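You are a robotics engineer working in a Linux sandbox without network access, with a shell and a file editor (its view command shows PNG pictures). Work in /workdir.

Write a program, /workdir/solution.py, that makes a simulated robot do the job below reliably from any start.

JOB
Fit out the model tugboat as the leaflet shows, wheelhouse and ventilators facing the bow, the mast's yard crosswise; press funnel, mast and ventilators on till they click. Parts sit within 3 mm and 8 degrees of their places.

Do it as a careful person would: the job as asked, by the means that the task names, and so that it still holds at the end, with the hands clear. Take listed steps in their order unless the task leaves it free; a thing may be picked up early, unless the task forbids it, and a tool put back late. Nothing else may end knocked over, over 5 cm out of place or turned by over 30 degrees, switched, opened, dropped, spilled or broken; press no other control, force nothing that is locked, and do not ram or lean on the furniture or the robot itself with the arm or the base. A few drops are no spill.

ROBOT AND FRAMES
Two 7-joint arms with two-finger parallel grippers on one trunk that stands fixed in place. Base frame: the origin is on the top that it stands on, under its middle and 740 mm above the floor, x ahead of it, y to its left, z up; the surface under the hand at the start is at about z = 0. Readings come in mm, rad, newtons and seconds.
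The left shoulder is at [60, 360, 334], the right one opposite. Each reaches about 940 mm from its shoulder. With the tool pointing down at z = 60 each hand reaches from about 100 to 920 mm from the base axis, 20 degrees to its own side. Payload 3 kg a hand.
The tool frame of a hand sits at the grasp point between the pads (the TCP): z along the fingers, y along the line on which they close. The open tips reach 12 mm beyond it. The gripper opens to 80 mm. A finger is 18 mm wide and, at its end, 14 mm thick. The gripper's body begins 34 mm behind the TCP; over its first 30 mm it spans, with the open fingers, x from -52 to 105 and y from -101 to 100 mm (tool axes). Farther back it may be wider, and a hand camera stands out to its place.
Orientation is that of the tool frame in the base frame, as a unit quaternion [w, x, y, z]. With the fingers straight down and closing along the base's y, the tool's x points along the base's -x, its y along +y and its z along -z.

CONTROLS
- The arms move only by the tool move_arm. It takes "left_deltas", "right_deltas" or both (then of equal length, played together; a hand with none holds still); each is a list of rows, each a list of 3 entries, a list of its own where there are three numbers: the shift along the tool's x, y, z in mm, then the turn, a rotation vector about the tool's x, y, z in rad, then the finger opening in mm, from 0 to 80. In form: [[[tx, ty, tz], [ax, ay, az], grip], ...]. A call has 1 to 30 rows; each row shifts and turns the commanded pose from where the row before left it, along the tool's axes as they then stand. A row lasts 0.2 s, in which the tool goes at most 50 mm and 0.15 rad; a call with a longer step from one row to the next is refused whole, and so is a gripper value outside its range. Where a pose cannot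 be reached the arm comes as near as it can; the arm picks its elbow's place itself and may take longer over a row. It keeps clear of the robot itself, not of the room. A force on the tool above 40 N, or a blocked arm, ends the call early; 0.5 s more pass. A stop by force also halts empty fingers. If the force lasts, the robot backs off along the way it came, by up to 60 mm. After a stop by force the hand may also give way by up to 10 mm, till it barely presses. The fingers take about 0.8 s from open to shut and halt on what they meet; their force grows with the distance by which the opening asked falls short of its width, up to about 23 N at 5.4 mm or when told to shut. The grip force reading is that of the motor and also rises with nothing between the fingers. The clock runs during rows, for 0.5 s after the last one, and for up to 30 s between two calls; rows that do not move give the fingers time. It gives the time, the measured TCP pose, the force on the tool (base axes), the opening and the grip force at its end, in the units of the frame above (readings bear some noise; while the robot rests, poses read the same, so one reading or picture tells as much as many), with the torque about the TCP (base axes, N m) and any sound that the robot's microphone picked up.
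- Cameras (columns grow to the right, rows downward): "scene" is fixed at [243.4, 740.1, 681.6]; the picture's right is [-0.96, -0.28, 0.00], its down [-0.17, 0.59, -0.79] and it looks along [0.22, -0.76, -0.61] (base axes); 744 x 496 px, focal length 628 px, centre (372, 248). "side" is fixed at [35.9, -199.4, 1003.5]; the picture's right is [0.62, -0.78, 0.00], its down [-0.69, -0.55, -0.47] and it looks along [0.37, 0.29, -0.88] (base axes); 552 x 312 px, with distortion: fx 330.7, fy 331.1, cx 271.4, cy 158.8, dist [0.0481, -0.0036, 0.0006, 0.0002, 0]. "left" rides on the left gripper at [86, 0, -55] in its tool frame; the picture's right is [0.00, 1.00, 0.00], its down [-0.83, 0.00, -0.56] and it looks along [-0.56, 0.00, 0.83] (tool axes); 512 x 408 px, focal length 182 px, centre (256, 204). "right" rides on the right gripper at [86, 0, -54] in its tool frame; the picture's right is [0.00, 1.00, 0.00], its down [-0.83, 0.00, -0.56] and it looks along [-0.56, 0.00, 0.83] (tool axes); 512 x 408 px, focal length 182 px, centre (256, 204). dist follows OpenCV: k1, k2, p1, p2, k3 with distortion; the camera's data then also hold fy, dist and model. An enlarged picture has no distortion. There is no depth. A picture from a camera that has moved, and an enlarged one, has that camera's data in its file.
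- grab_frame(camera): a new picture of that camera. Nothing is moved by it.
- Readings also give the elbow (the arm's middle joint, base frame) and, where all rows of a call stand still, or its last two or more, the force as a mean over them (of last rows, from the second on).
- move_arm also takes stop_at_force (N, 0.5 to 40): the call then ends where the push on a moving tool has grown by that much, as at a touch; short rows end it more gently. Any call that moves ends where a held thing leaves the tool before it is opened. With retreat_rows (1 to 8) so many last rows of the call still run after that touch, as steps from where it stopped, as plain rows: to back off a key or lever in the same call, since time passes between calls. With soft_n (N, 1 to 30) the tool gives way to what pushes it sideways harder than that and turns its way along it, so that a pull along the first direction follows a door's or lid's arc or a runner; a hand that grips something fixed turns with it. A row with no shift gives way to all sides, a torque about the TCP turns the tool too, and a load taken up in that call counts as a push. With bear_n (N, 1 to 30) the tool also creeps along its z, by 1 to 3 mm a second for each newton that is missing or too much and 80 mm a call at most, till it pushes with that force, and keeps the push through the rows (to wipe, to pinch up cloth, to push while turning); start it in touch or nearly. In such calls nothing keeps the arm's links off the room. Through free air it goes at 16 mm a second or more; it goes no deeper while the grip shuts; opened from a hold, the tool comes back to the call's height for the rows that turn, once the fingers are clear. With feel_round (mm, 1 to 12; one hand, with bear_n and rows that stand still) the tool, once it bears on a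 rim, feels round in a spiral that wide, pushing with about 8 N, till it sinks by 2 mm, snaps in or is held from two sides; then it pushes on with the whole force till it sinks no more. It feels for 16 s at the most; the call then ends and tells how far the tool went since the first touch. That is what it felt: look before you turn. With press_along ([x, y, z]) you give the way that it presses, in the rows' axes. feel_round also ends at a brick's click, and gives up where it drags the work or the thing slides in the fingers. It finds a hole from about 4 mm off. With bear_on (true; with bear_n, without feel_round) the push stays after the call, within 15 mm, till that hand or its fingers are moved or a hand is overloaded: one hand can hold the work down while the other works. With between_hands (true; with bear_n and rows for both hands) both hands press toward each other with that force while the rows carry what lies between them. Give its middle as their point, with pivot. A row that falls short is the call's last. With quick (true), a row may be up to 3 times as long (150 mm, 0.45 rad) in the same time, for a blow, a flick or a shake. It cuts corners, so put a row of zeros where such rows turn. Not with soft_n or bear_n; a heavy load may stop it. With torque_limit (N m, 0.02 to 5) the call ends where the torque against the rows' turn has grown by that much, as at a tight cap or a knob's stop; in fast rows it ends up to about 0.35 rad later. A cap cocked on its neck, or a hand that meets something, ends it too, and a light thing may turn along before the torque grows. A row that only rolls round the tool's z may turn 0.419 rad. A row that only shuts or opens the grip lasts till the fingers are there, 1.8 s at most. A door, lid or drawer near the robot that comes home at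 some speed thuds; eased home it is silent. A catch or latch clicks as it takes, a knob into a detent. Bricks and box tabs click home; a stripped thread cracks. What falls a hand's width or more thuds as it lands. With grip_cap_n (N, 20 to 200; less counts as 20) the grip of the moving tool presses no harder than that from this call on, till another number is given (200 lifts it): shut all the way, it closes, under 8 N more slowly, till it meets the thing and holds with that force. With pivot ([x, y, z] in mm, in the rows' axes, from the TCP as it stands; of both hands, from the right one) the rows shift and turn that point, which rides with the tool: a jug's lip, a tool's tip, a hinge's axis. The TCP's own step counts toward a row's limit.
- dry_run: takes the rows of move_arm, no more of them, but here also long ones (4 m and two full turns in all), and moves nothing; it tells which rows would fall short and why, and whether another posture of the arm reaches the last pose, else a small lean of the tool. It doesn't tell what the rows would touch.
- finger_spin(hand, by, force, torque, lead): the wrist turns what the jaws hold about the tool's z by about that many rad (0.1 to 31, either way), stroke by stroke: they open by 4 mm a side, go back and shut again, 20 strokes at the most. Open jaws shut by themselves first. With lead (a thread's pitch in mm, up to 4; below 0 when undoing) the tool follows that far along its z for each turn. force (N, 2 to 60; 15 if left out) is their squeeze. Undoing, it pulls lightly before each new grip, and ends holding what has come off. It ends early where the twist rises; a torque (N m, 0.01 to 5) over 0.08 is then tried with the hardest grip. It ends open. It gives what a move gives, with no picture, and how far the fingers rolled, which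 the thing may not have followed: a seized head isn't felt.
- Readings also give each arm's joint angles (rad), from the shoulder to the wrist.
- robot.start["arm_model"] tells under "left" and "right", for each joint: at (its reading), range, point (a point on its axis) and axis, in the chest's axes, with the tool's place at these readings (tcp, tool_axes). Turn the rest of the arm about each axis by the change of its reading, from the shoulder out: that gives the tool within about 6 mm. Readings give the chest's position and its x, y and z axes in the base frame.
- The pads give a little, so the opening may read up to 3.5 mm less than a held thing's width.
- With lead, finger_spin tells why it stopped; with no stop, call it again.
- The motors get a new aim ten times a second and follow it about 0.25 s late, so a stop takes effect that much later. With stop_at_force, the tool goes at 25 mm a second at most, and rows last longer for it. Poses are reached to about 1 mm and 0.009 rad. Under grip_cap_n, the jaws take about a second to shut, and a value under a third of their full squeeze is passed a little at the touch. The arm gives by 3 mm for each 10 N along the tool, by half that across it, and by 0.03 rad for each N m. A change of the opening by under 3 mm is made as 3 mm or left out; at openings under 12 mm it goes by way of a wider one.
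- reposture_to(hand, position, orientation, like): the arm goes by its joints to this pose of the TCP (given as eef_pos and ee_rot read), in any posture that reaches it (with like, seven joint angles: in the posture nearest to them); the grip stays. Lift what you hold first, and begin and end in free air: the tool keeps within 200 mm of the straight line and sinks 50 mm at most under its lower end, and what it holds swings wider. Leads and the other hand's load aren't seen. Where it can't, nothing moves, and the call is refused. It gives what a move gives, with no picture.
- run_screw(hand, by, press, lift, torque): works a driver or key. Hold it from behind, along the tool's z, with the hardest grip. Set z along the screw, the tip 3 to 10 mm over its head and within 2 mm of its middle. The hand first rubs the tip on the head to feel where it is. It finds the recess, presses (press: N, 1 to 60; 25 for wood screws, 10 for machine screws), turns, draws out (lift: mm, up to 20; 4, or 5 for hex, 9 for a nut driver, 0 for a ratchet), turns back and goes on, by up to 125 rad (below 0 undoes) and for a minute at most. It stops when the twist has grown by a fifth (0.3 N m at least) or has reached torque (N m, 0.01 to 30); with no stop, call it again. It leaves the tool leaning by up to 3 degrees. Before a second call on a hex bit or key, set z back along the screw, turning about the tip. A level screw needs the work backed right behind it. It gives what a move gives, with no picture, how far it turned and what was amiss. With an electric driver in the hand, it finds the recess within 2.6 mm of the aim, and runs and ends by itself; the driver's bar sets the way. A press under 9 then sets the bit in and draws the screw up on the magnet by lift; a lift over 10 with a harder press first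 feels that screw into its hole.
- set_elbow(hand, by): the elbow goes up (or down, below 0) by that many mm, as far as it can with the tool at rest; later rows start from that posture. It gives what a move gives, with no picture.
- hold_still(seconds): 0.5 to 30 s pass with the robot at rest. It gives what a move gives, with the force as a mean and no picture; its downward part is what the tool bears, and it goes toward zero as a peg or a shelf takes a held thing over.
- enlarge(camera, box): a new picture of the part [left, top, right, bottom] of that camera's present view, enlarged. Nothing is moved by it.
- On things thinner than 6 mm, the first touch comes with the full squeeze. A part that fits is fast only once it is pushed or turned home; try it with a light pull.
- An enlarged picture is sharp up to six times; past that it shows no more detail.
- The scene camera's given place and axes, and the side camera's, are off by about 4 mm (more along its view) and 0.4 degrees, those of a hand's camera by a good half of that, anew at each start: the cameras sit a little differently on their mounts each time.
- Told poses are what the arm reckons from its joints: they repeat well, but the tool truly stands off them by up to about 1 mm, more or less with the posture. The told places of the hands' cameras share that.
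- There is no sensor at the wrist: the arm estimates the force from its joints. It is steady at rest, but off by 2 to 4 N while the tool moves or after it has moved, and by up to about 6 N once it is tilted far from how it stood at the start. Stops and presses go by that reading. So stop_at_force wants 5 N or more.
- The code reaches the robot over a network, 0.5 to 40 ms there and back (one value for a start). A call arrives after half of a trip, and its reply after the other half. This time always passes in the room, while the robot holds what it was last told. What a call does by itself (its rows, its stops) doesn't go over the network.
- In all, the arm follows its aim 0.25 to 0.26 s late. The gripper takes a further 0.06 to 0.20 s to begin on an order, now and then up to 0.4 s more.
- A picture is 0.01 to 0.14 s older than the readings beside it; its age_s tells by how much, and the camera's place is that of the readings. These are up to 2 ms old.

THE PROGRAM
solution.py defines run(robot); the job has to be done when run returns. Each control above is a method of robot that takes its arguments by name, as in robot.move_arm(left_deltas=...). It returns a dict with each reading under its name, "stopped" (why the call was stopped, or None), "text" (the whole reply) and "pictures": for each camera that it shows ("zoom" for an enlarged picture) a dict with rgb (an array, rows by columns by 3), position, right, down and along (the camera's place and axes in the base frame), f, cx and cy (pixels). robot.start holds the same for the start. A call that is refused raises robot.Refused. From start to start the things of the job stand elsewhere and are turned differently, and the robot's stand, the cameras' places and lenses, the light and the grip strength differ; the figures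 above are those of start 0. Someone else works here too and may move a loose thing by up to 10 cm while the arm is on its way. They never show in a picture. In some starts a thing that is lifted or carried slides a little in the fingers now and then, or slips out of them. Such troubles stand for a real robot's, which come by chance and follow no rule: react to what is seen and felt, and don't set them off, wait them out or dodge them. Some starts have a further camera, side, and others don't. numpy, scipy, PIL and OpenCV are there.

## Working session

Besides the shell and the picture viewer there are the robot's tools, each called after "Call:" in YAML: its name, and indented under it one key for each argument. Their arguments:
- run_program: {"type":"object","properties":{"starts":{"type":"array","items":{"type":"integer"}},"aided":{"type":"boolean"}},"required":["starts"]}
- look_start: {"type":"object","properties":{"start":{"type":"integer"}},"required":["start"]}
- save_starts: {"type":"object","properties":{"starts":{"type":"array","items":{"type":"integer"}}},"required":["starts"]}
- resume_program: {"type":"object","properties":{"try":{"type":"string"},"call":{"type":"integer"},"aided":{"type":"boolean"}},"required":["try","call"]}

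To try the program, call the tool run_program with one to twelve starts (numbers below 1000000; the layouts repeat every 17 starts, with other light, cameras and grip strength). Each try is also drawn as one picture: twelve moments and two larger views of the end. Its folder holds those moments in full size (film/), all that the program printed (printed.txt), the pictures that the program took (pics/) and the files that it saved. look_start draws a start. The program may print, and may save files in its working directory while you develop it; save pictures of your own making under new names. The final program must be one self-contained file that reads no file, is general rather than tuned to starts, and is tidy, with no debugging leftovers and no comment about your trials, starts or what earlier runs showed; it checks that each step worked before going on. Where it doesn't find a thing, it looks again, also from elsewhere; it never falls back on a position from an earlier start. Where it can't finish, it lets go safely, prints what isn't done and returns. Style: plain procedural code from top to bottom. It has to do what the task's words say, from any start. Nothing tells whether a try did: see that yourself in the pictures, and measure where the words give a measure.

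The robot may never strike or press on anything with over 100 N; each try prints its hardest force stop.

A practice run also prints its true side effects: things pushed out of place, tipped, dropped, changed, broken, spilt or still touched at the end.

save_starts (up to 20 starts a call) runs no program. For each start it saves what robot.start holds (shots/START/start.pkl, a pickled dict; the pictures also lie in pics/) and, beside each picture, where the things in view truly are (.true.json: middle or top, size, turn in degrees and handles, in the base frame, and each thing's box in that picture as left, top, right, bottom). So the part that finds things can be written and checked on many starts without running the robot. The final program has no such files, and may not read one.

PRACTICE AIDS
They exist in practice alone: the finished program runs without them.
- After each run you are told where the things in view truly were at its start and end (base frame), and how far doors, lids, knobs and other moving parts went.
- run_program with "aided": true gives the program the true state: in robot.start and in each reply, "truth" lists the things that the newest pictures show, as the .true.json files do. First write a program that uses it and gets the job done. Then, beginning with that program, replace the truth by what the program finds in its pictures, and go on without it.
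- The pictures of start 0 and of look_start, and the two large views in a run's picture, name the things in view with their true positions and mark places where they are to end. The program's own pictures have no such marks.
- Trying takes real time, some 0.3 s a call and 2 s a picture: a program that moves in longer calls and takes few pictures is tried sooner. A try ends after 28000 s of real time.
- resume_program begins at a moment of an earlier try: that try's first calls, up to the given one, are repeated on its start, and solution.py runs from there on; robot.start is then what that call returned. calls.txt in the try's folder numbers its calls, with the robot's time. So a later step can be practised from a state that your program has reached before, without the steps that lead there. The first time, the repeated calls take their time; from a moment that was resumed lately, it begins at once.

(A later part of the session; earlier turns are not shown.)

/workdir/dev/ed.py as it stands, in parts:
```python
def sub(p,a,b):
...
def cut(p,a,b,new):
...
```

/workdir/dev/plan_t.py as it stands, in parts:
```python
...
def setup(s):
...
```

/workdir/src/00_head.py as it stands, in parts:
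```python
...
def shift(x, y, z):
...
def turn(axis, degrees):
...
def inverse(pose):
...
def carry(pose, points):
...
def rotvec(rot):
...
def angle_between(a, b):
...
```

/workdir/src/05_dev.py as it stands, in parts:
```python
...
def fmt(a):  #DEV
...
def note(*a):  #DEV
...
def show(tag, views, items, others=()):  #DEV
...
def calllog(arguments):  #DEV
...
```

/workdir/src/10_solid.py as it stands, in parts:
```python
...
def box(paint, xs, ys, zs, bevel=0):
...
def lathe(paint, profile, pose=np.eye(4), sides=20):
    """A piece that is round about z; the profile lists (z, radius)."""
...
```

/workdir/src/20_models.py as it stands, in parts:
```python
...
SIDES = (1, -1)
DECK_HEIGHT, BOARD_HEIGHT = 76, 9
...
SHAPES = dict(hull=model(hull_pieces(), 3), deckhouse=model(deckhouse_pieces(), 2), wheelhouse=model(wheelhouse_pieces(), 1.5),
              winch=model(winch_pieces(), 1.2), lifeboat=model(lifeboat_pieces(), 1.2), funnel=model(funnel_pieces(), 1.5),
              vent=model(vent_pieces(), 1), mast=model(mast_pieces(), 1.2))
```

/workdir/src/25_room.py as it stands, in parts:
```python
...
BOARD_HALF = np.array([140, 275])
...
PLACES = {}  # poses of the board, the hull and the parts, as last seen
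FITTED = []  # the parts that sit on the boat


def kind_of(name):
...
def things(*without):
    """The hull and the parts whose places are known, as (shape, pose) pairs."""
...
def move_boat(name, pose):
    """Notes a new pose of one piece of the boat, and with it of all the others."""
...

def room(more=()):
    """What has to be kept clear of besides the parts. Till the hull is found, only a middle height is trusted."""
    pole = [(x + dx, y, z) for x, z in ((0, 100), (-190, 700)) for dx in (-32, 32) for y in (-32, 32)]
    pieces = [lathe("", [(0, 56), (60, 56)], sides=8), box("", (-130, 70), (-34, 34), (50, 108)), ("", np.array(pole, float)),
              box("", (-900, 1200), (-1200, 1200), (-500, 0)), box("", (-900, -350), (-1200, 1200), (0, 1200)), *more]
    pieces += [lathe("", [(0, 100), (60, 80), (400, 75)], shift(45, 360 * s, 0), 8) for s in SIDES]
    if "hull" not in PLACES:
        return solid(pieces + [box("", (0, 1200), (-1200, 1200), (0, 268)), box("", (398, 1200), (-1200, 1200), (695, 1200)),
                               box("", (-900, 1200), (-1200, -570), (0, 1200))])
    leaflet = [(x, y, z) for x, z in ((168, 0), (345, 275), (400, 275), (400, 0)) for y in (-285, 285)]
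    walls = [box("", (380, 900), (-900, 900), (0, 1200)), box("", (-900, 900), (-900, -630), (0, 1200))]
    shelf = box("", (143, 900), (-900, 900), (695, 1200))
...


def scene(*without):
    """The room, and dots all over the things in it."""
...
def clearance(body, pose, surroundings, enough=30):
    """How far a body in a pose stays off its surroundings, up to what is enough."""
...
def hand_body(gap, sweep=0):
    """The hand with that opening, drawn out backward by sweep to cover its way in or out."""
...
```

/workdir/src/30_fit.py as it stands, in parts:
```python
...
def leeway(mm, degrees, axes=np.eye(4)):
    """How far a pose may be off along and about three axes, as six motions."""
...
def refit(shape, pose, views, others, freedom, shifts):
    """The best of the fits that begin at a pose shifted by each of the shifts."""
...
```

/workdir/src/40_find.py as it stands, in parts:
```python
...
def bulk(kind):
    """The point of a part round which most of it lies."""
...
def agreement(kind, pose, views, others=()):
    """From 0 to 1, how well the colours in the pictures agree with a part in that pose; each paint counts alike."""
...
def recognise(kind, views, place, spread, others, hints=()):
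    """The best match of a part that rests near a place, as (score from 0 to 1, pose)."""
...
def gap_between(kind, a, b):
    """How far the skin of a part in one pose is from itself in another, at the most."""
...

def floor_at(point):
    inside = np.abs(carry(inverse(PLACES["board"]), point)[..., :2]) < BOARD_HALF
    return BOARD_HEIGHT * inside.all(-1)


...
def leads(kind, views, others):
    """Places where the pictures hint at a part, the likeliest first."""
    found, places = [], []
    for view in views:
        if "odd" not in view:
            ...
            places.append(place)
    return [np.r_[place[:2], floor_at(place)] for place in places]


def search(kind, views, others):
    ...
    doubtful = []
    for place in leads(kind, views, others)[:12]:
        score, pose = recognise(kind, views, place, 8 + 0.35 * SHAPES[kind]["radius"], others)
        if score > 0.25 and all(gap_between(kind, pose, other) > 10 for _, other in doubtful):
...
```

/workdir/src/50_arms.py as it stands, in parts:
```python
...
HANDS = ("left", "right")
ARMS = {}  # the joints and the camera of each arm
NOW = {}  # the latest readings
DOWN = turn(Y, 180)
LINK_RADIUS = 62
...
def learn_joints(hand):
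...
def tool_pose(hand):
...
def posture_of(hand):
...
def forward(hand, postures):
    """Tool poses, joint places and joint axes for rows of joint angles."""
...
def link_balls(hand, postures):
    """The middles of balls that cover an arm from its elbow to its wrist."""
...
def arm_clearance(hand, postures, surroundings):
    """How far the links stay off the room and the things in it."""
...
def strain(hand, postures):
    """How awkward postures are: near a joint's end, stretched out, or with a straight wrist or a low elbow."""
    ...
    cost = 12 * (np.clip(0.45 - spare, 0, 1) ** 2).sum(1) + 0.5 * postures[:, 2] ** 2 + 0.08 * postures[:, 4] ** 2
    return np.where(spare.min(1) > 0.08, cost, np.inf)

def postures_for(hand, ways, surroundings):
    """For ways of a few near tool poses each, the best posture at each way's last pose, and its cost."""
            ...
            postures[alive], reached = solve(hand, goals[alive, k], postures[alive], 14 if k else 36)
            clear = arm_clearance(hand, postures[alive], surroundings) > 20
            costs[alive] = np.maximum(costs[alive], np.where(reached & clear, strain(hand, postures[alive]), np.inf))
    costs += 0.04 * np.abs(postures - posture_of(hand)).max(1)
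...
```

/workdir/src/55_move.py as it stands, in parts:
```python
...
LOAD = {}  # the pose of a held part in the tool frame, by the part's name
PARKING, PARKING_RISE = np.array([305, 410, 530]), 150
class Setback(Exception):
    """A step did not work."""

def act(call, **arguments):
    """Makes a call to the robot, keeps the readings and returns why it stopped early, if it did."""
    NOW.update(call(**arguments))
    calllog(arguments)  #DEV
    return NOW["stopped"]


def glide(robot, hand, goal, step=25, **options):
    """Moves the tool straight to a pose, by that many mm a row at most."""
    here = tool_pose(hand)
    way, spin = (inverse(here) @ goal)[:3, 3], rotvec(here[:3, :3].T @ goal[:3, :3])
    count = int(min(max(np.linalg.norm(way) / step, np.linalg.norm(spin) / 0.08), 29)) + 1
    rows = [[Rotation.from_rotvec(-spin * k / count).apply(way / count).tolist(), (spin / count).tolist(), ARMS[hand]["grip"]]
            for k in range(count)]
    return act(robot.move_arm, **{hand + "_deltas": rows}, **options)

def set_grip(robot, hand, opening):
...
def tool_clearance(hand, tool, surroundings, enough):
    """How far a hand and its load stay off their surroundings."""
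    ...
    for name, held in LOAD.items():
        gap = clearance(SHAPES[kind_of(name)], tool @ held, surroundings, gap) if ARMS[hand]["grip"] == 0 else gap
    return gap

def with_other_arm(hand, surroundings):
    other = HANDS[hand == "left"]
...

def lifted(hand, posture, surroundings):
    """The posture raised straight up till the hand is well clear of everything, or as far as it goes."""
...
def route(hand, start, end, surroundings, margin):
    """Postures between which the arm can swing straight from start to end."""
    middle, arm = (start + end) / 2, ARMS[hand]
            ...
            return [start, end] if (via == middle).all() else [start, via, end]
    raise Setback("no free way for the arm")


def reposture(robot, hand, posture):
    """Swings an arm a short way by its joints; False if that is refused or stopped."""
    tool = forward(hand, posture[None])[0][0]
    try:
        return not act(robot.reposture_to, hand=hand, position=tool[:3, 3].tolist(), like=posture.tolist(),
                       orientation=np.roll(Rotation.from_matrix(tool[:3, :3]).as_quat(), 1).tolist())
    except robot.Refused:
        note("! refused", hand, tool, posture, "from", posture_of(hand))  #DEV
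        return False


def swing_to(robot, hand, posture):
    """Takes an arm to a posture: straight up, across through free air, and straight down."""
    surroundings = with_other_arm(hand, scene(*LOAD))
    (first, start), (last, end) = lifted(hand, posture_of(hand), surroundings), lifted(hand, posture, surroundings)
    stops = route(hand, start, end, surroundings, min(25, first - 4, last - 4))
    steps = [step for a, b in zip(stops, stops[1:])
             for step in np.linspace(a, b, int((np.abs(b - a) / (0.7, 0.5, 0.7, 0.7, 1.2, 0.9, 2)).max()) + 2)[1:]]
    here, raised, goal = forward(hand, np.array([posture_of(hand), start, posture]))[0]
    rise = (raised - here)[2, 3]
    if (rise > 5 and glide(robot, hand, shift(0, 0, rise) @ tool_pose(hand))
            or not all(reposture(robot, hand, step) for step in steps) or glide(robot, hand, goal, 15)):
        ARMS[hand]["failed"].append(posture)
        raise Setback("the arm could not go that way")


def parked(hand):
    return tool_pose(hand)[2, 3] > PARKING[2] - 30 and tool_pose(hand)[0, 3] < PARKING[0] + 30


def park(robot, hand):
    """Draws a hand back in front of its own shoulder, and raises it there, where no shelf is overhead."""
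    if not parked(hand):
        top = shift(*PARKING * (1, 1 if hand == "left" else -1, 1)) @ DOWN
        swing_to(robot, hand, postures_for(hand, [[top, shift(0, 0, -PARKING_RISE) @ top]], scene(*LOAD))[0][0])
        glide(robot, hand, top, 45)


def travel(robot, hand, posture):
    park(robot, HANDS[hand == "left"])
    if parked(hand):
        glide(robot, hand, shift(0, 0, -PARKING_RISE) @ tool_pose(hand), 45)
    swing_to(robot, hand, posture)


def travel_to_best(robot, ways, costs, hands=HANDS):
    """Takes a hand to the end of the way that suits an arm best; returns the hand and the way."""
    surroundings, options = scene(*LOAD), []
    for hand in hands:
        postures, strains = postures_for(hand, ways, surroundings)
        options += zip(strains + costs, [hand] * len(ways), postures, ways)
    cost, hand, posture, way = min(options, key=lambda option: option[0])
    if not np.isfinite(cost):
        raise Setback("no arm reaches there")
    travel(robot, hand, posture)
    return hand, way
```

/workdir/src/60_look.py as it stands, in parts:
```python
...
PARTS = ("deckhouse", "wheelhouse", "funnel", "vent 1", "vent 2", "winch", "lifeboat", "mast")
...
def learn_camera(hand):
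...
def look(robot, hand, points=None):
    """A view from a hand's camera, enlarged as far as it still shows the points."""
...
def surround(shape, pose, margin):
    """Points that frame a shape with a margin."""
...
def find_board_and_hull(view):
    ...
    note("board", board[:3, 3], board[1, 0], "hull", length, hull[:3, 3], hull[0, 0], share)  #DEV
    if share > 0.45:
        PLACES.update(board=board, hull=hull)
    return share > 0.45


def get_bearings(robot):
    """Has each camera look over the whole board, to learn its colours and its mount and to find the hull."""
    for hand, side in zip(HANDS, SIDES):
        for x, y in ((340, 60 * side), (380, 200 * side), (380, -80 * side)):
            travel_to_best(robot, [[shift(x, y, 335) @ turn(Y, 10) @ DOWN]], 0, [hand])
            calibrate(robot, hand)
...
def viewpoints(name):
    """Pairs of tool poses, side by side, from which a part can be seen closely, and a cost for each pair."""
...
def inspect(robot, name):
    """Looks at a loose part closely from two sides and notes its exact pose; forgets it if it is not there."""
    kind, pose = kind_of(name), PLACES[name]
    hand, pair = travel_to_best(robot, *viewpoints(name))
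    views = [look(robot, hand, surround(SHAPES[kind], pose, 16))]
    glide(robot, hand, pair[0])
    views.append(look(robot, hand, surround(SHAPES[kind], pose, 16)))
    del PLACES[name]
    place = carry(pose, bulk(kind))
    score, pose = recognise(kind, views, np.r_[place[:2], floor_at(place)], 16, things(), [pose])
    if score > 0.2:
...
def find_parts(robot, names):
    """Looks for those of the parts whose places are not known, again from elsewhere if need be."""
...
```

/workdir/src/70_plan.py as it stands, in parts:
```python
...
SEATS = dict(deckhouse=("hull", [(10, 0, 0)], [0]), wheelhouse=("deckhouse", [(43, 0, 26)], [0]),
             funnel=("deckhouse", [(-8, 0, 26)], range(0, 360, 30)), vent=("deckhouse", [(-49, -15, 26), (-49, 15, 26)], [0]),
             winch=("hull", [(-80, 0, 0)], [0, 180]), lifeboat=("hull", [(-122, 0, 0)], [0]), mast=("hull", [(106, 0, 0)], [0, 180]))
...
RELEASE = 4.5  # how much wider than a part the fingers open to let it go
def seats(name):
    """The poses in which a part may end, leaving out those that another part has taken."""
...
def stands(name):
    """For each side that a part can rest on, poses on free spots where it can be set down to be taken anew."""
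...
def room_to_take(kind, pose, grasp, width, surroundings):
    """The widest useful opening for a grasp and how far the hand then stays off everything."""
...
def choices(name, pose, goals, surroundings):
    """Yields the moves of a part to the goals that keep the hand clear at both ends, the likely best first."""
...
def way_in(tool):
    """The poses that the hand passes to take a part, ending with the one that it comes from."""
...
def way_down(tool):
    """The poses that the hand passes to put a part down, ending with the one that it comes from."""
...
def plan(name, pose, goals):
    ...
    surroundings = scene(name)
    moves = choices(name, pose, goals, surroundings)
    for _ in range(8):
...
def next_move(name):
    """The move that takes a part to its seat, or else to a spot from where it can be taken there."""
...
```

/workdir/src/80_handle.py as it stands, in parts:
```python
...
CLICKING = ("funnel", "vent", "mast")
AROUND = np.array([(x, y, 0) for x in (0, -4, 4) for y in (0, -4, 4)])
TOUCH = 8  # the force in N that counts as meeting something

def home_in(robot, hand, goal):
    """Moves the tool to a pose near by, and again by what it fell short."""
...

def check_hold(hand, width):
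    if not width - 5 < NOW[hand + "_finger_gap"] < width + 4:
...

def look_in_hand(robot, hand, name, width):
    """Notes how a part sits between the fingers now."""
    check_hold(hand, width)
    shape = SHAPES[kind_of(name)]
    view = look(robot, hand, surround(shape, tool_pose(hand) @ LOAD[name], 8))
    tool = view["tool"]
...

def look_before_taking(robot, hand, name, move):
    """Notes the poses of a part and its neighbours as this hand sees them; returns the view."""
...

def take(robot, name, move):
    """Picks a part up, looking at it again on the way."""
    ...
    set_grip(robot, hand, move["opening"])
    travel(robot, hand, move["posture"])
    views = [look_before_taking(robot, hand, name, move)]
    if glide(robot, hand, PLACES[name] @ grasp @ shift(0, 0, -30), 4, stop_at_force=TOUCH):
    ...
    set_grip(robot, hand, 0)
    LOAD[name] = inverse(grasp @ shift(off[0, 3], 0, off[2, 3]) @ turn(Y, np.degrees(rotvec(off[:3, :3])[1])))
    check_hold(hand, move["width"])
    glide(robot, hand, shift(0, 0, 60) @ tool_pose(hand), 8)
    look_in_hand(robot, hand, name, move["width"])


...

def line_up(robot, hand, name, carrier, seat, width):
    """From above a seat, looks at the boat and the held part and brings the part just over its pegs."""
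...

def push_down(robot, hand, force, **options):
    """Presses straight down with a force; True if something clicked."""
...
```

```bash
cd /workdir/dev; cat > e1.py <<'E'
from ed import *
# room
sub('25_room.py','''    pieces += [lathe("", [(0, 100), (60, 80), (400, 75)], shift(45, 360 * s, 0), 8) for s in SIDES]
''','''    pieces += columns(82)
''')
sub('25_room.py','''def room(more=()):''','''def columns(radius):
    """The columns on which the arms stand."""
    return [lathe("", [(0, radius + 10), (400, radius - 5)], shift(60, 360 * s, 0), 12) for s in SIDES]


def room(more=()):''')
sub('40_find.py','''def floor_at(point):
    inside = np.abs(carry(inverse(PLACES["board"]), point)[..., :2]) < BOARD_HALF
    return BOARD_HEIGHT * inside.all(-1)
''','''def floor_under(point):
    """The spot on the deckhouse, the deck, the board or the table that lies under a point."""
    surfaces = [("deckhouse", (65, 26), 26)] * ("deckhouse" in FITTED) + [("hull", (161, 48), 0), ("board", BOARD_HALF, BOARD_HEIGHT)]
    for name, half, top in surfaces:
        local = carry(inverse(PLACES[name]), point)
        if (np.abs(local[:2]) < half).all() and local[2] > top - 5:
            return carry(PLACES[name], (*local[:2], top))
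    return point * (1, 1, 0)
''')
sub('40_find.py','''    return [np.r_[place[:2], floor_at(place)] for place in places]''','''    return [floor_under(place) for place in places]''')
sub('40_find.py','''    for place in leads(kind, views, others)[:12]:
''','''    aboard = carry(PLACES["hull"], [(x, y, 40) for x in range(-135, 136, 30) for y in (-30, 0, 30)])
    for place in leads(kind, views, others)[:12] + [floor_under(point) for point in aboard]:
''')
sub('60_look.py','''    place = carry(pose, bulk(kind))
    score, pose = recognise(kind, views, np.r_[place[:2], floor_at(place)], 16, things(), [pose])''','''    score, pose = recognise(kind, views, floor_under(carry(pose, bulk(kind))), 16, things(), [pose])''')
# arms
sub('50_arms.py','''    return np.where(spare.min(1) > 0.08, cost, np.inf)''','''    return np.where(spare.min(1) > 0.03, cost + 40 * np.clip(0.13 - spare.min(1), 0, 1), np.inf)''')
sub('50_arms.py','''            clear = arm_clearance(hand, postures[alive], surroundings) > 20
            costs[alive] = np.maximum(costs[alive], np.where(reached & clear, strain(hand, postures[alive]), np.inf))''','''            gaps = arm_clearance(hand, postures[alive], surroundings)
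            cost = strain(hand, postures[alive]) + 0.25 * np.clip(26 - gaps, 0, None)
            costs[alive] = np.maximum(costs[alive], np.where(reached & (gaps > 10), cost, np.inf))''')
# moving
cut('55_move.py','def act(','def glide(','''def act(call, **arguments):
    """Makes a call to the robot, keeps the readings and returns why it stopped early, if it did."""
    NOW.update(call(**arguments))
    calllog(arguments)  #DEV
    if LOAD and not any(holding(hand) for hand in HANDS):
        del PLACES[LOAD.popitem()[0]]
        raise Setback("it has left the fingers")
    return NOW["stopped"]


def holding(hand):
    return ARMS[hand]["grip"] == 0 and NOW[hand + "_finger_gap"] > 3


''')
sub('55_move.py','''if ARMS[hand]["grip"] == 0 else gap''','''if holding(hand) else gap''')
cut('55_move.py','def with_other_arm(','def lifted(','''def scene_for_travel(hand):
    """The scene with the other arm in it, and with a layer over the table for parts that may have been moved."""
    other = HANDS[hand == "left"]
    balls = link_balls(other, posture_of(other)[None])[0]
    pieces = [box("", *(ball[:, None] + (-LINK_RADIUS - 25, LINK_RADIUS + 25))) for ball in balls]
    pieces += [("", carry(tool_pose(other), hand_body(80)["corners"])), box("", (-900, 1200), (-1200, 1200), (0, 55))]
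    return room(pieces), scene(*LOAD)[1]


''')
sub('55_move.py','''    """Postures between which the arm can swing straight from start to end."""''','''    """Postures between which the arm can swing straight from start to end; none if there is no free way."""''')
sub('55_move.py','''    raise Setback("no free way for the arm")''','''    return []''')
cut('55_move.py','def reposture(','def parked(','''def reposture(robot, hand, posture):
    """Swings an arm a short way by its joints; False if it does not get there."""
    tools = forward(hand, np.linspace(posture_of(hand), posture, 5)[1:])[0]
    try:
        return not act(robot.reposture_to, hand=hand, position=tools[-1, :3, 3].tolist(), like=posture.tolist(),
                       orientation=np.roll(Rotation.from_matrix(tools[-1, :3, :3]).as_quat(), 1).tolist())
    except robot.Refused:  # straight moves may come nearer to the robot itself
        note("! refused", hand, tools[-1], posture, "from", posture_of(hand))  #DEV
        return not any(glide(robot, hand, tool, 15) for tool in tools) and np.abs(posture_of(hand) - posture).max() < 0.5


def swing_to(robot, hand, posture):
    """Takes an arm to a posture: straight up, across through free air, and straight down. True if it gets there."""
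    surroundings = scene_for_travel(hand)
    (first, start), (last, end) = lifted(hand, posture_of(hand), surroundings), lifted(hand, posture, surroundings)
    stops = route(hand, start, end, surroundings, min(25, first - 4, last - 4))
    steps = [step for a, b in zip(stops, stops[1:])
             for step in np.linspace(a, b, int((np.abs(b - a) / (0.7, 0.5, 0.7, 0.7, 1.2, 0.9, 2)).max()) + 2)[1:]]
    here, raised, goal = forward(hand, np.array([posture_of(hand), start, posture]))[0]
    rise = (raised - here)[2, 3]
    if (not stops or (rise > 5 and glide(robot, hand, shift(0, 0, rise) @ tool_pose(hand)))
            or not all(reposture(robot, hand, step) for step in steps) or glide(robot, hand, goal, 15)
            or np.linalg.norm((tool_pose(hand) - goal)[:3, 3]) > 12):
        note("! no way", hand, len(stops), first, last, goal, posture)  #DEV
        ARMS[hand]["failed"].append(posture)
        return False
    return True


''')
cut('55_move.py','def park(',None,'''def park(robot, hand):
    """Draws a hand back in front of its own shoulder, and raises it there, where no shelf is overhead."""
    top = shift(*PARKING * (1, 1 if hand == "left" else -1, 1)) @ DOWN
    for _ in range(3):
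        if not parked(hand) and swing_to(robot, hand, postures_for(hand, [[top, shift(0, 0, -PARKING_RISE) @ top]], scene(*LOAD))[0][0]):
            glide(robot, hand, top, 45)


def travel(robot, hand, posture):
    park(robot, HANDS[hand == "left"])
    if parked(hand):
        glide(robot, hand, shift(0, 0, -PARKING_RISE) @ tool_pose(hand), 45)
    return swing_to(robot, hand, posture)


def travel_to_best(robot, ways, costs, hands=HANDS):
    """Takes a hand to the end of the way that suits an arm best; returns the hand and the way."""
    for _ in range(4 if len(ways) else 0):
        surroundings, options = scene(*LOAD), []
        for hand in hands:
            postures, strains = postures_for(hand, ways, surroundings)
            options += zip(strains + costs, [hand] * len(ways), postures, ways)
        cost, hand, posture, way = min(options, key=lambda option: option[0])
        if np.isfinite(cost) and travel(robot, hand, posture):
            return hand, way
    raise Setback("no arm gets there")
''')
sub('70_plan.py','''    moves = choices(name, pose, goals, surroundings)''','''    moves = choices(name, pose, goals, (room(columns(112)), surroundings[1]))  # the robot keeps its hands that far off''')
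E
python e1.py; cd ..; ./build.sh; grep -n "floor_at" -r src dev/*.py | cut -c1-120; grep -h "down\|pressed\|felt\|bear_n" runs/01[56]_*/log.txt | cut -c1-230 | head -50
```

```text
1498 solution.py
dev/cand.py:21:        V=[loadview(d,a),loadview(d,b)];p=np.r_[c[:2]+rng.normal(size=2)*2,floor_at(c)]
dev/cand.py:24:            p=np.r_[c[:2]+rng.normal(size=2)*10,floor_at(c)]
dev/close.py:14:        V=[loadview(d,a),loadview(d,b)];p=np.r_[c[:2]+rng.normal(size=2)*2,floor_at(c)];t0=time.time()
dev/e1.py:12:sub('40_find.py','''def floor_at(point):
dev/e1.py:24:sub('40_find.py','''    return [np.r_[place[:2], floor_at(place)] for place in places]''','''    return [fl
dev/e1.py:30:    score, pose = recognise(kind, views, np.r_[place[:2], floor_at(place)], 16, things(), [pose])''','''   
dev/why.py:8:    print('--',s,name,'up',P[2,:3].round(2),'at',P[:3,3].round(),'low',(c[:,2]-floor_at(c)).min().round(1),
 263 down [-0.33  1.   -0.04]
 340 down [ 0.95 -0.3  -0.53]
 410 down [ 0.73 -0.79  3.01]
 416 ~ mov l t255.7 [411.0 -10.4 140.5|-65.7 -98.8 -43.6] F [-1.9  2.8 11.4] g 27.00 {'bear_n': 12, 'press_along': [-0.9147202390171518, -0.011431255089856263, 0.40392599661259143]}  
 416 pressed 12 [ 1.13 -0.99  2.71]
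 422 ~ mov l t258.6 [411.0 -10.6 139.7|-65.5 -98.7 -43.6] F [-1.3  3.5 20.2] g 27.00 {'bear_n': 20, 'press_along': [-0.9147202390171518, -0.011431255089856263, 0.40392599661259143]}  
 422 pressed 20 [ 1.13 -1.19  1.91]
 428 ~ mov l t261.6 [411.1 -10.8 139.7|-65.5 -98.6 -43.6] F [-3.   5.5 28.7] g 27.00 {'bear_n': 28, 'press_along': [-0.9158949953269437, -0.010807067822355798, 0.4012724321706396]}  
 428 pressed 28 [ 1.23 -1.39  1.91]
 506 down [ 0.17 -0.03  4.73]
 518 ! mov r t320.2 [424.1 -54.7 130.8|-75.0 -73.3 -70.5] F [ 2.  -2.2  4.3] g 16.00 {'bear_n': 10, 'press_along': [-0.9927980309552704, -0.025016945221447484, 0.11715896117294936], 'feel_round': 4} stopped in row 12 (right hand):
 518 felt [-1.73 -1.13 -3.27]
 525 ~ mov r t323.1 [424.5 -53.9 130.5|-74.9 -73.2 -70.8] F [ 1.7 -1.7 11.9] g 16.00 {'bear_n': 12, 'press_along': [-0.9944904654972024, -0.037844196000715535, 0.09775751052587925]}  
 525 pressed 12 [-1.33 -0.33 -3.57]
 532 ~ mov r t326.1 [424.4 -53.5 129.2|-74.6 -72.9 -71.0] F [ 2.6 -0.5 19.5] g 16.00 {'bear_n': 20, 'press_along': [-0.9948057581424264, -0.03982085512592809, 0.09367925631489674]}  
 532 pressed 20 [-1.43  0.07 -4.87]
 540 ~ mov r t329.0 [424.7 -53.2 127.7|-74.6 -73.2 -70.9] F [ 0.6 -2.4 30.2] g 16.00 {'bear_n': 28, 'press_along': [-0.995531746198385, -0.039591388238164105, 0.08572668364383149]}  
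 540 pressed 28 [-1.13  0.37 -6.37]
 278 down [0.14 0.57 8.82]
 297 ! mov l t186.1 [357.7 -47.4 97.0|108.6 -116.8 24.2] F [0.9 0.6 2.1] g 51.80 {'bear_n': 10, 'press_along': [-0.37354059143360296, 0.0016680383648823571, 0.9276123350837069], 'feel_round': 4} stopped in row 12 (left hand): it s
 297 felt [ 1.64 -1.23  5.12]
 353 down [-0.35 -1.01  4.51]
 402 ~ mov l t237.2 [356.6 -2.6 124.3|108.3 -119.6 23.7] F [ 8.6 -0.3  5.7] g 39.60 {'bear_n': 10, 'press_along': [-0.39044193597093024, 0.01658672282234261, 0.9204781231845147], 'feel_round': 4}  
 402 felt [-5.15 -1.71 -0.89]
 608 down [-0.24 -0.48  0.39]
 614 ~ mov r t373.3 [360.5 -60.0 138.7|-55.9 -96.5 -38.5] F [ 1.4 -1.9 11.1] g 26.60 {'bear_n': 12, 'press_along': [-0.949001675963679, 0.02323335918152941, 0.3144137879280585]}  
 614 pressed 12 [-0.04 -0.48 -0.01]
 620 ~ mov r t376.3 [360.5 -59.8 137.6|-55.9 -96.6 -38.3] F [ 0.  -2.1 18. ] g 26.60 {'bear_n': 20, 'press_along': [-0.9495210339026784, 0.02562353604797457, 0.31265514641020453]}  
 620 pressed 20 [-0.04 -0.28 -1.11]
 626 ~ mov r t379.2 [360.7 -59.6 137.4|-55.7 -96.4 -38.4] F [-1.6 -3.2 27.9] g 26.60 {'bear_n': 28, 'press_along': [-0.9486546504570821, 0.02786384828660532, 0.31508405247618104]}  
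 626 pressed 28 [ 0.16 -0.08 -1.31]
 692 down [1.31 0.94 6.18]
 710 ! mov r t435.9 [373.6 -102.7 135.5|-76.5 -76.4 -70.8] F [3.4 1.8 3.4] g 16.20 {'bear_n': 10, 'press_along': [-0.9882352000015999, -0.07334675310519712, 0.1342067184857859], 'feel_round': 4} stopped in row 12 (right hand): it 
 710 felt [ 2.41 -0.86 -4.52]
 717 ~ mov r t438.9 [374.7 -102.6 134.1|-76.4 -76.1 -71.1] F [ 3.5  2.1 11.1] g 16.20 {'bear_n': 12, 'press_along': [-0.9873806408535385, -0.0695988892964845, 0.1422514136181129]}  
 717 pressed 12 [ 3.51 -0.76 -5.92]
 723 ~ mov r t441.8 [374.8 -102.1 130.9|-76.2 -76.1 -71.2] F [ 3.4  2.9 21.7] g 16.60 {'bear_n': 20, 'press_along': [-0.9880127698327711, -0.07069043163235694, 0.13723567146702972]}  
 723 pressed 20 [ 3.61 -0.26 -9.12]
 729 ~ mov r t444.8 [375.7 -101.6 129.5|-76.2 -75.7 -71.3] F [ 3.3  3.4 27.5] g 16.60 {'bear_n': 28, 'press_along': [-0.9883711976896391, -0.07149078465666087, 0.1342067184857859]}  
 729 pressed 28 [  4.51   0.24 -10.52]
 307 down [-0.24 -0.48  0.11]
 422 down [ 0.37 -0.16  5.87]
 467 ! mov l t291.6 [358.7 -4.3 122.7|108.0 -108.0 33.7] F [ 3.5 -0.8  0.2] g 39.60 {'bear_n': 10, 'feel_round': 3} row 12 (left hand): it sank and bears again, or is held from two sides; the commanded pose is n 
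 467 felt [-1.73  1.44  0.67]
    travel_to_best(robot, [way_down(move["goal"] @ inverse(LOAD[name]))], 0, [hand])
 349 down [-0.04  0.12  0.4 ]
 443 down [-0.46 -0.8  -0.85]
 519 down [ 0.21 -0.2   2.19]
 524 ! mov r t352.1 [415.5 -61.3 143.4|-41.8 -118.6 -21.9] F [-1.  -1.1 11.5] g 26.40 {'bear_n': 14}  heard: snap
 524 pressed True [ 0.51 -0.2   1.09]
```

```bash
cd /workdir/dev; cat > e2.py <<'E'
from ed import *
sub('55_move.py','NOW[hand + "_finger_gap"] > 3','NOW[hand + "_finger_gap"] > 1.5')
sub('25_room.py','''FITTED = []  # the parts that sit on the boat
''','''FITTED = []  # the parts that sit on the boat
CLICKED = set()  # the parts that have been heard to click home
''')
sub('60_look.py','''    if share > 0.45:
        PLACES.update(board=board, hull=hull)
''','''    if share > 0.45:
        PLACES.update(board=board, hull=PLACES.get("hull", hull))
        move_boat("hull", hull)
''')
sub('60_look.py','''    for hand, side in zip(HANDS, SIDES):
        for x, y''','''    for hand, side in zip(HANDS, SIDES):
        set_grip(robot, hand, 80)
        for x, y''')
sub('60_look.py','''    hand, pair = travel_to_best(robot, *viewpoints(name))
''','''    try:
        hand, pair = travel_to_best(robot, *viewpoints(name))
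    except Setback:
        del PLACES[name]
        return False
''')
cut('80_handle.py','def check_hold(','def look_in_hand(','')
cut('80_handle.py','def look_in_hand(','    shape = SHAPES[kind_of(name)]\n    view = look(robot, hand, surround(shape, tool_pose(hand) @ LOAD','''def look_in_hand(robot, hand, name):
    """Notes how a part sits between the fingers now."""
''')
cut('80_handle.py','def look_before_taking(','def take(','''def look_before_taking(robot, hand, name):
    """Notes the pose of a part as this hand sees it; returns the view."""
    kind, last = kind_of(name), PLACES[name]
    view = look(robot, hand, surround(SHAPES[kind], last, 20))
    pose, share = refit(SHAPES[kind], last, [view], things(name), leeway((3, 3, 0), (0, 0, 2)), AROUND)
    note("before taking", share, agreement(kind, pose, [view], things(name)), inverse(last) @ pose)  #DEV
    show(name + "_take", [view], things())  #DEV
    if share < 0.45 or agreement(kind, pose, [view], things(name)) < 0.2 or gap_between(kind, last, pose) > 8:
        raise Setback("it is no longer there")
    PLACES[name] = pose
    return view


''')
sub('80_handle.py','''    travel(robot, hand, move["posture"])
    views = [look_before_taking(robot, hand, name, move)]''','''    if not travel(robot, hand, move["posture"]):
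        raise Setback("the arm does not get there")
    views = [look_before_taking(robot, hand, name)]''')
sub('80_handle.py','''    LOAD[name] = inverse(grasp @ shift(off[0, 3], 0, off[2, 3]) @ turn(Y, np.degrees(rotvec(off[:3, :3])[1])))
    check_hold(hand, move["width"])
    glide(robot, hand, shift(0, 0, 60) @ tool_pose(hand), 8)
    look_in_hand(robot, hand, name, move["width"])
''','''    if not -5 < NOW[hand + "_finger_gap"] - move["width"] < 3:
        set_grip(robot, hand, move["opening"])
        raise Setback("it is not between the fingers as it should be")
    LOAD[name] = inverse(grasp @ shift(off[0, 3], 0, off[2, 3]) @ turn(Y, np.degrees(rotvec(off[:3, :3])[1])))
    glide(robot, hand, shift(0, 0, 60) @ tool_pose(hand), 8)
    look_in_hand(robot, hand, name)
''')
sub('80_handle.py','def line_up(robot, hand, name, carrier, seat, width):','def line_up(robot, hand, name, carrier, seat):')
sub('80_handle.py','look_in_hand(robot, hand, name, width)','look_in_hand(robot, hand, name)')
cut('80_handle.py','def push_down(',None,'''def listen(name):
    """Notes whether the last call made a part click."""
    if any(line.startswith("heard") and ("snap" in line or "click" in line) for line in NOW["text"].splitlines()):
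        CLICKED.add(name)


def push_down(robot, hand, name, force, **options):
    """Presses straight down on a part with a force, unless it has clicked home."""
    if name not in CLICKED:
        rows = [[[0, 0, 0], [0, 0, 0], ARMS[hand]["grip"]]] * 12
        act(robot.move_arm, **{hand + "_deltas": rows}, bear_n=force, press_along=(-tool_pose(hand)[2, :3]).tolist(), **options)
        listen(name)


def height_over(hand, goal):
    return (tool_pose(hand) - goal)[2, 3]


def press_on(robot, hand, name, seat):
    """Lowers the held part onto its pegs and presses it home; False if it stays up on them."""
    goal = seat @ inverse(LOAD[name])
    glide(robot, hand, shift(0, 0, -2) @ goal, 1.5, stop_at_force=TOUCH)
    listen(name)
    note("down", (tool_pose(hand) - goal)[:3, 3])  #DEV
    if 1.5 < height_over(hand, goal) < 7:
        push_down(robot, hand, name, 14)
    if height_over(hand, goal) > 4:
        push_down(robot, hand, name, 10, feel_round=3)
    for force in FORCES if kind_of(name) in CLICKING else ():
        if -3 < height_over(hand, goal) < 4:
            push_down(robot, hand, name, force)
    look_in_hand(robot, hand, name)
    note("pressed", name in CLICKED, (tool_pose(hand) - goal)[:3, 3], inverse(seat) @ tool_pose(hand) @ LOAD[name])  #DEV
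    return name in CLICKED or height_over(hand, seat @ inverse(LOAD[name])) < 3.5


def let_go(robot, hand, name, pose, height):
    """Opens the fingers round a part that now rests in a pose, rises to a height if the hand sank lower, and draws back."""
    grasp, width = inverse(LOAD.pop(name)), round(NOW[hand + "_finger_gap"] + 1)
    PLACES[name] = pose
    opening, _ = room_to_take(kind_of(name), pose, grasp, width, scene(name))
    set_grip(robot, hand, min(80, max(opening, width + RELEASE)))
    if tool_pose(hand)[2, 3] < height - 1:
        glide(robot, hand, shift(0, 0, height - tool_pose(hand)[2, 3]) @ tool_pose(hand), 5)
    glide(robot, hand, tool_pose(hand) @ shift(0, 0, -50), 8)


def put_on(robot, hand, name, goal):
    """Carries the held part to its seat and puts it on."""
    carrier = SEATS[kind_of(name)][0]
    seat = inverse(PLACES[carrier]) @ goal
    travel_to_best(robot, [way_down(goal @ inverse(LOAD[name]))], 0, [hand])
    for _ in range(3):
        line_up(robot, hand, name, carrier, seat)
        goal = PLACES[carrier] @ seat
        height = (goal @ inverse(LOAD[name]))[2, 3]
        if press_on(robot, hand, name, goal):
            return let_go(robot, hand, name, goal, height)
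        glide(robot, hand, shift(0, 0, 50) @ tool_pose(hand), 8)
    raise Setback("it does not go on")


def put_down(robot, hand, name, pose):
    """Carries the held part to a pose in which it can rest and sets it down there."""
    travel_to_best(robot, [way_down(pose @ inverse(LOAD[name]))], 0, [hand])
    look_in_hand(robot, hand, name)
    goal = pose @ inverse(LOAD[name])
    if not glide(robot, hand, shift(0, 0, 10) @ goal, 8, stop_at_force=TOUCH):
        glide(robot, hand, shift(0, 0, -1.5) @ goal, 1.5, stop_at_force=6)
    let_go(robot, hand, name, pose, goal[2, 3])


def press_from_above(robot, name):
    """Presses a part that stands on its peg home with the shut fingers' tips."""
    top = carry(PLACES[name], (0, 0, SHAPES[kind_of(name)]["corners"][:, 2].max()))
    tools = [shift(*top + (0, 0, 12)) @ turn(Z, heading) @ DOWN for heading in range(0, 360, 30)]
    tools = [tool for tool in tools if clearance(hand_body(0), tool @ shift(0, 0, 2), scene(name)) > 0.5]
    hand, way = travel_to_best(robot, [[tool, shift(0, 0, 50) @ tool] for tool in tools], 0)
    set_grip(robot, hand, 0)
    last = PLACES[name]
    look_before_taking(robot, hand, name)
    goal = PLACES[name] @ inverse(last) @ way[0]
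    home_in(robot, hand, shift(0, 0, 10) @ goal)
    glide(robot, hand, shift(0, 0, -4) @ goal, 1.5, stop_at_force=TOUCH)
    listen(name)
    for force in FORCES if height_over(hand, goal) > -3.5 else ():
        push_down(robot, hand, name, force)
    glide(robot, hand, way[1], 8)


def misfit(name):
    """How many mm and degrees a part is off the nearest pose in which it may end."""
    offs = [inverse(seat) @ PLACES[name] for seat in seats(name)]
    middle = SHAPES[kind_of(name)]["middle"]
    angles = [angle_between(off[:3, 2], Z) if kind_of(name) == "funnel" else np.degrees(np.linalg.norm(rotvec(off[:3, :3]))) for off in offs]
    return min(((np.linalg.norm(carry(off, middle) - middle), angle) for off, angle in zip(offs, angles)), key=sum, default=(99, 99))


def sits_right(robot, hand, name):
    """Looks at a part that has just been put on, and at what carries it; whether it is in its place."""
    kind, carrier = kind_of(name), SEATS[kind_of(name)][0]
    view = look(robot, hand, surround(SHAPES[kind], PLACES[name], 35))
    pose, share = refit(SHAPES[carrier], PLACES[carrier], [view], things(carrier), leeway((1.5, 1.5, 0.5), (0.2, 0.2, 1)), AROUND[:1])
    note("carrier after", share, inverse(PLACES[carrier]) @ pose)  #DEV
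    if share > 0.45:
        PLACES[name] = pose @ inverse(PLACES[carrier]) @ PLACES[name]
        move_boat(carrier, pose)
    PLACES[name], share = refit(SHAPES[kind], PLACES[name], [view], things(name), leeway((1, 1, 2), (2, 2, 4), PLACES[name]), AROUND[:1])
    note("after", name, share, agreement(kind, PLACES[name], [view], things(name)), *misfit(name))  #DEV
    show(name + "_left", [view], things())  #DEV
    return share > 0.45 and in_place(name)


def in_place(name):
    distance, angle = misfit(name)
    return distance < 2.6 and angle < 7
''')
sub('80_handle.py','''TOUCH = 8''','''FORCES = (14, 19, 24, 30)  # the pushes in N that are tried till a part clicks
TOUCH = 8''')
open('/workdir/src/90_run.py','w').write('''# ---------------------------------------------------------------- the job

def free_hands(robot):
    """After a setback: sets a held part down, if it can where it was taken, and draws back from what is near."""
    for hand in HANDS:
        for name in list(LOAD) if holding(hand) else ():
            for pose in [PLACES[name]] + stands(name)[0][::5]:
                try:
                    if LOAD:
                        put_down(robot, hand, name, pose)
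                except Setback:
                    continue
            if LOAD:
                glide(robot, hand, shift(0, 0, -tool_pose(hand)[2, 3]) @ tool_pose(hand), 10, stop_at_force=6)
                let_go(robot, hand, name, tool_pose(hand) @ LOAD[name], 0)
        if not parked(hand) and tool_clearance(hand, tool_pose(hand), scene(), 20) < 20:
            glide(robot, hand, tool_pose(hand) @ shift(0, 0, -45), 8)


def take_stock(robot):
    """Finds the boat and all loose parts anew."""
    loose = [name for name in PARTS if name not in FITTED]
    get_bearings(robot)
    for name in loose:
        PLACES.pop(name, None)
    find_parts(robot, loose)


def advance(robot, name):
    """Does the next step with a part whose pose is known; True if it is in its place after that."""
    if not in_place(name):
        move = next_move(name)
        note("move", name, move and {k: fmt(v) for k, v in move.items() if k != "posture"})  #DEV
        if not move:
            raise Setback("there is no way to take it")
        take(robot, name, move)
        if not move["final"]:
            put_down(robot, move["hand"], name, move["goal"])
            return False
        put_on(robot, move["hand"], name, move["goal"])
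        if not sits_right(robot, move["hand"], name):
            return False
    if kind_of(name) in CLICKING and name not in CLICKED:
        press_from_above(robot, name)
    return True


def fit_part(robot, name):
    """Works at a part till it sits in its place, looking anew after each step that did not get it there."""
    setbacks = 0
    for step in range(10):
        try:
            if "hull" not in PLACES or setbacks == 3:
                setbacks = 0
                take_stock(robot)
            elif step and name in PLACES:
                inspect(robot, name)
            find_parts(robot, [name])
            if name not in PLACES or advance(robot, name):
                break
        except Setback as setback:
            print(f"{name}: {setback}")
            note("SETBACK", name, setback)  #DEV
            setbacks += 1
            free_hands(robot)
    if name in PLACES and in_place(name):
        FITTED.append(name)


def run(robot):
    try: main(robot)  #DEV
    except Exception as e:  #DEV
        import traceback; note(traceback.format_exc()); print("CRASH", repr(e))  #DEV
def main(robot):  #DEV
    NOW.update(robot.start)
    for hand in HANDS:
        ARMS[hand] = dict(learn_joints(hand), **learn_camera(hand), grip=80)
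    for name in PARTS:
        if SEATS[kind_of(name)][0] in ["hull"] + FITTED:
            fit_part(robot, name)
    for hand in HANDS:
        park(robot, hand)
    undone = [f"{name} is not in its place" for name in PARTS if name not in FITTED]
    undone += [f"{name} was not heard to click" for name in FITTED if kind_of(name) in CLICKING and name not in CLICKED]
    print("Not done: " + "; ".join(undone) if undone else "The tugboat is fitted out.")
''')
E
python e2.py; cd ..; ./build.sh; cd dev; sed -i 's/floor_at(c)/floor_under(c)[2]/' close.py cand.py; export OMP_NUM_THREADS=1 OPENBLAS_NUM_THREADS=1; time python plan_t.py 2>&1 | sed 's/ [0-9]s;/;/g'
```

```text
1605 solution.py
0: dec r c1.1 w52+14 t0>0; whe l c0.4 w40+14 t0>2; fun l c1.6 w28+14 t34>64; ven r c1.6 w13+14 t0>4 | r c2.7 w13+14 t14>70 12s; ven NONE; win l c0.6 w34+14 t22>22; lif l c1.2 w24+14 t2>1; mas l c2.6 w12+14 t15>77 1s
1: dec r c3.3 w10+14 t0>0; whe l c1.0 w40+14 t24>31; fun l c1.5 w28+14 t34>55; ven r c1.4 w13+14 t0>4 | l c2.7 w13+14 t35>50; ven r c1.4 w13+14 t10>14 | r c5.3 w13+14 t29>55; win l c1.9 w16+14 t1>19 | l c0.9 w34+14 t21>21; lif l c1.2 w24+14 t8>1; mas l c7.4 w12+14 t24>67 2s
2: dec l c1.5 w52+14 t22>21; whe l c1.6 w40+14 t33>32; fun r c3.7 w28+8 t17>79; ven r c3.9 w13+5 t21>71; ven; win r c10.7 w16+14 t11>11 | l c0.5 w34+14 t21>21; lif l c1.6 w24+14 t33>33; mas l c3.5 w12+14 t4>86 1s
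3: dec r c1.8 w52+14 t3>3; whe l c0.4 w40+14 t11>11; fun r c2.3 w28+8 t30>60; ven r c2.4 w13+14 t14>72; ven NONE; win l c0.6 w34+14 t22>23; lif r c1.7 w24+14 t44>44; mas l c6.3 w12+8 t41>51 1s
4: dec; whe l c0.4 w40+14 t11>9; fun r c3.5 w28+14 t35>54; ven r c1.4 w13+14 t0>8 | r c3.2 w13+14 t14>70; ven l c1.7 w13+14 t4>7 | r c3.9 w13+14 t14>70; win r c2.4 w34+14 t33>32; lif l c0.9 w24+14 t1>0; mas l c3.2 w12+14 t10>81 1s
5: dec r c3.2 w52+8 t28>22; whe l c1.0 w34+14 t22>21; fun r c1.9 w28+5 t17>13 | r c1.4 w28+14 t24>64; ven NONE; ven r c2.3 w13+14 t0>5 | r c7.6 w13+14 t14>70; win r c7.1 w16+14 t33>34 | l c0.5 w34+14 t21>21; lif r c3.1 w24+14 t22>21 | l c1.6 w24+14 t10>10; mas NONE 2s
6: dec r c0.8 w52+14 t11>10; whe l c1.2 w34+14 t0>0; fun r c2.0 w28+8 t25>64; ven NONE; ven NONE; win r c2.5 w34+14 t44>43; lif NONE 15s; mas l c10.6 w12+14 t10>83 1s
7: dec r c1.2 w52+14 t22>27; whe; fun r c1.5 w28+14 t29>59; ven r c2.8 w13+14 t20>68; ven r c1.6 w13+14 t0>6 | r c5.2 w13+14 t14>70; win r c3.3 w16+14 t35>47 | l c1.1 w34+14 t21>21; lif l c2.7 w24+14 t14>25; mas l c8.1 w12+14 t19>72 1s
8: dec r c0.7 w52+14 t22>22; whe r c2.4 w40+14 t55>54; fun r c2.2 w28+8 t37>54; ven r c2.0 w13+14 t0>4 | r c4.1 w18+8 t5>80; ven NONE; win l c0.7 w34+14 t22>23; lif l c2.7 w60+14 t22>15; mas l c2.9 w12+14 t9>82 1s
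9: dec r c1.1 w52+14 t33>32; whe r c0.4 w40+14 t11>9; fun r c2.4 w28+14 t40>49; ven NONE; ven NONE; win r c1.8 w34+14 t33>31; lif l c1.8 w24+14 t22>21; mas l c7.3 w12+14 t4>86 1s
10: dec r c0.6 w52+14 t11>11; whe l c1.1 w34+14 t0>0; fun r c6.3 w28+8 t17>79; ven NONE; ven r c1.1 w13+14 t0>4 | r c3.2 w13+14 t14>70; win; lif l c1.0 w24+14 t0>0; mas NONE 2s
11: dec r c1.5 w52+5 t11>10; whe r c0.7 w34+14 t0>0; fun l c5.5 w28+14 t34>54; ven NONE; ven NONE; win l c0.6 w34+14 t22>23; lif l c1.2 w24+14 t1>0; mas l c2.3 w12+5 t14>71 1s
12: dec; whe l c1.2 w34+14 t33>44; fun l c2.8 w28+14 t30>58; ven r c3.3 w13+14 t25>68; ven; win r c6.9 w34+14 t44>42; lif l c2.0 w60+14 t22>19; mas NONE 2s
13: dec r c0.7 w52+14 t22>22; whe l c0.4 w40+14 t0>0; fun r c9.1 w28+8 t12>76; ven r c2.1 w13+14 t6>4 | r c2.7 w13+14 t14>70; ven r c3.4 w13+5 t28>58; win l c2.0 w16+14 t11>11 | l c0.6 w34+14 t21>21; lif l c1.0 w24+14 t8>0; mas NONE 4s
14: dec r c1.3 w52+14 t11>10; whe r c0.6 w40+14 t22>21; fun r c1.7 w28+14 t25>64; ven NONE; ven r c2.0 w13+5 t6>12 | r c6.4 w13+14 t14>70; win l c0.9 w34+14 t11>13; lif l c2.3 w60+14 t33>32; mas NONE 2s
15: dec r c1.1 w52+14 t11>11; whe r c1.6 w34+14 t33>32; fun l c1.6 w28+14 t35>53; ven r c1.9 w13+14 t0>4 | r c4.1 w13+14 t14>70; ven r c1.7 w13+14 t0>5 | r c4.3 w13+14 t14>70; win r c4.5 w16+14 t24>36 | l c1.2 w34+14 t21>21; lif l c1.7 w24+14 t11>11; mas l c2.8 w12+14 t0>8 | l c2.9 w12+14 t19>72 7s
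16: dec r c1.6 w52+14 t22>16; whe l c0.8 w34+14 t0>0; fun l c4.5 w28+8 t35>55; ven NONE; ven NONE; win r c1.5 w34+14 t0>1 | r c4.4 w34+14 t50>46; lif l c1.0 w24+14 t3>1; mas NONE 2s
real	2m36.127s
user	5m3.017s
sys	0m0.240s
```

```bash
cd /workdir/dev; cat why.py; export OMP_NUM_THREADS=1 OPENBLAS_NUM_THREADS=1; cat > t1.py <<'E'
from plan_t import *
import plan_t, lib
s=int(sys.argv[1]);name=sys.argv[2]
setup(s)
for n in PARTS:
    if n==name:break
    PLACES[n]=seats(n)[0]
print(PLACES[name].round(2))
sur=scene(name)
for rad in (60,112):
    t=time.time();mv=list(choices(name,PLACES[name],seats(name),(room(columns(rad)),sur[1])));print(rad,len(mv),time.time()-t)
    for hand in HANDS:
        if mv:
            a=postures_for(hand,[way_down(m['goal']@m['grasp']) for m in mv[:60]],sur)[1];b=postures_for(hand,[way_in(PLACES[name]@m['grasp']) for m in mv[:60]],sur)[1]
            print(hand,'down',a.round(1),'\nin',b.round(1))
E
python t1.py 10 mast; python t1.py 9 "vent 1"
```

```text
from plan_t import *
ORDER=('deckhouse','wheelhouse','funnel','vent 1','vent 2','winch','lifeboat','mast')
def upto(s,name):
    setup(s)
    for n in ORDER[:ORDER.index(name)]: PLACES[n]=seats(n)[0]
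def why(s,name):
    upto(s,name);k=kind_of(name);P=PLACES[name];S=scene(name);c=carry(P,SHAPES[k]['corners'])
    print('--',s,name,'up',P[2,:3].round(2),'at',P[:3,3].round(),'low',(c[:,2]-floor_at(c)).min().round(1),'near',round(cKDTree(S[1]).query(carry(P,SHAPES[k]['dots']))[0].min(),1))
    G=list(grasps(k,P));ok=[(g,w) for c,w,D in G for g in D if room_to_take(k,P,g,w,S)[1]>.6]
    print('grasps',len(G),'take ok',len(ok))
    for goal in seats(name)[:2]:
        r=[room_to_put(goal@g,w,S) for g,w in ok if goal[2,:3]@g[:3,2]<-.05];print('put',np.sort(r)[::-1][:8].round(1))
    C=list(choices(name,P,seats(name),S));print('choices',len(C))
    for h in HANDS:
        if C: print(h,'down',np.sort(postures_for(h,[way_down(m['goal']@m['grasp']) for m in C],S)[1])[:5].round(1),'in',np.sort(postures_for(h,[way_in(P@m['grasp']) for m in C],S)[1])[:5].round(1))
if __name__=='__main__':
    for a in sys.argv[1:]:
        s,n=a.split(':');why(int(s),n)
[[   0.42   -0.89    0.2   197.72]
 [  -0.02    0.2     0.98 -157.06]
 [  -0.91   -0.42    0.06    6.44]
 [   0.      0.      0.      1.  ]]
60 0 0.8149220943450928
112 0 0.7469291687011719
[[  0.38  -0.58   0.72 138.24]
 [  0.07   0.79   0.61 194.54]
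 [ -0.92  -0.18   0.34   1.44]
 [  0.     0.     0.     1.  ]]
60 0 0.7098464965820312
112 0 0.649726152420044
```

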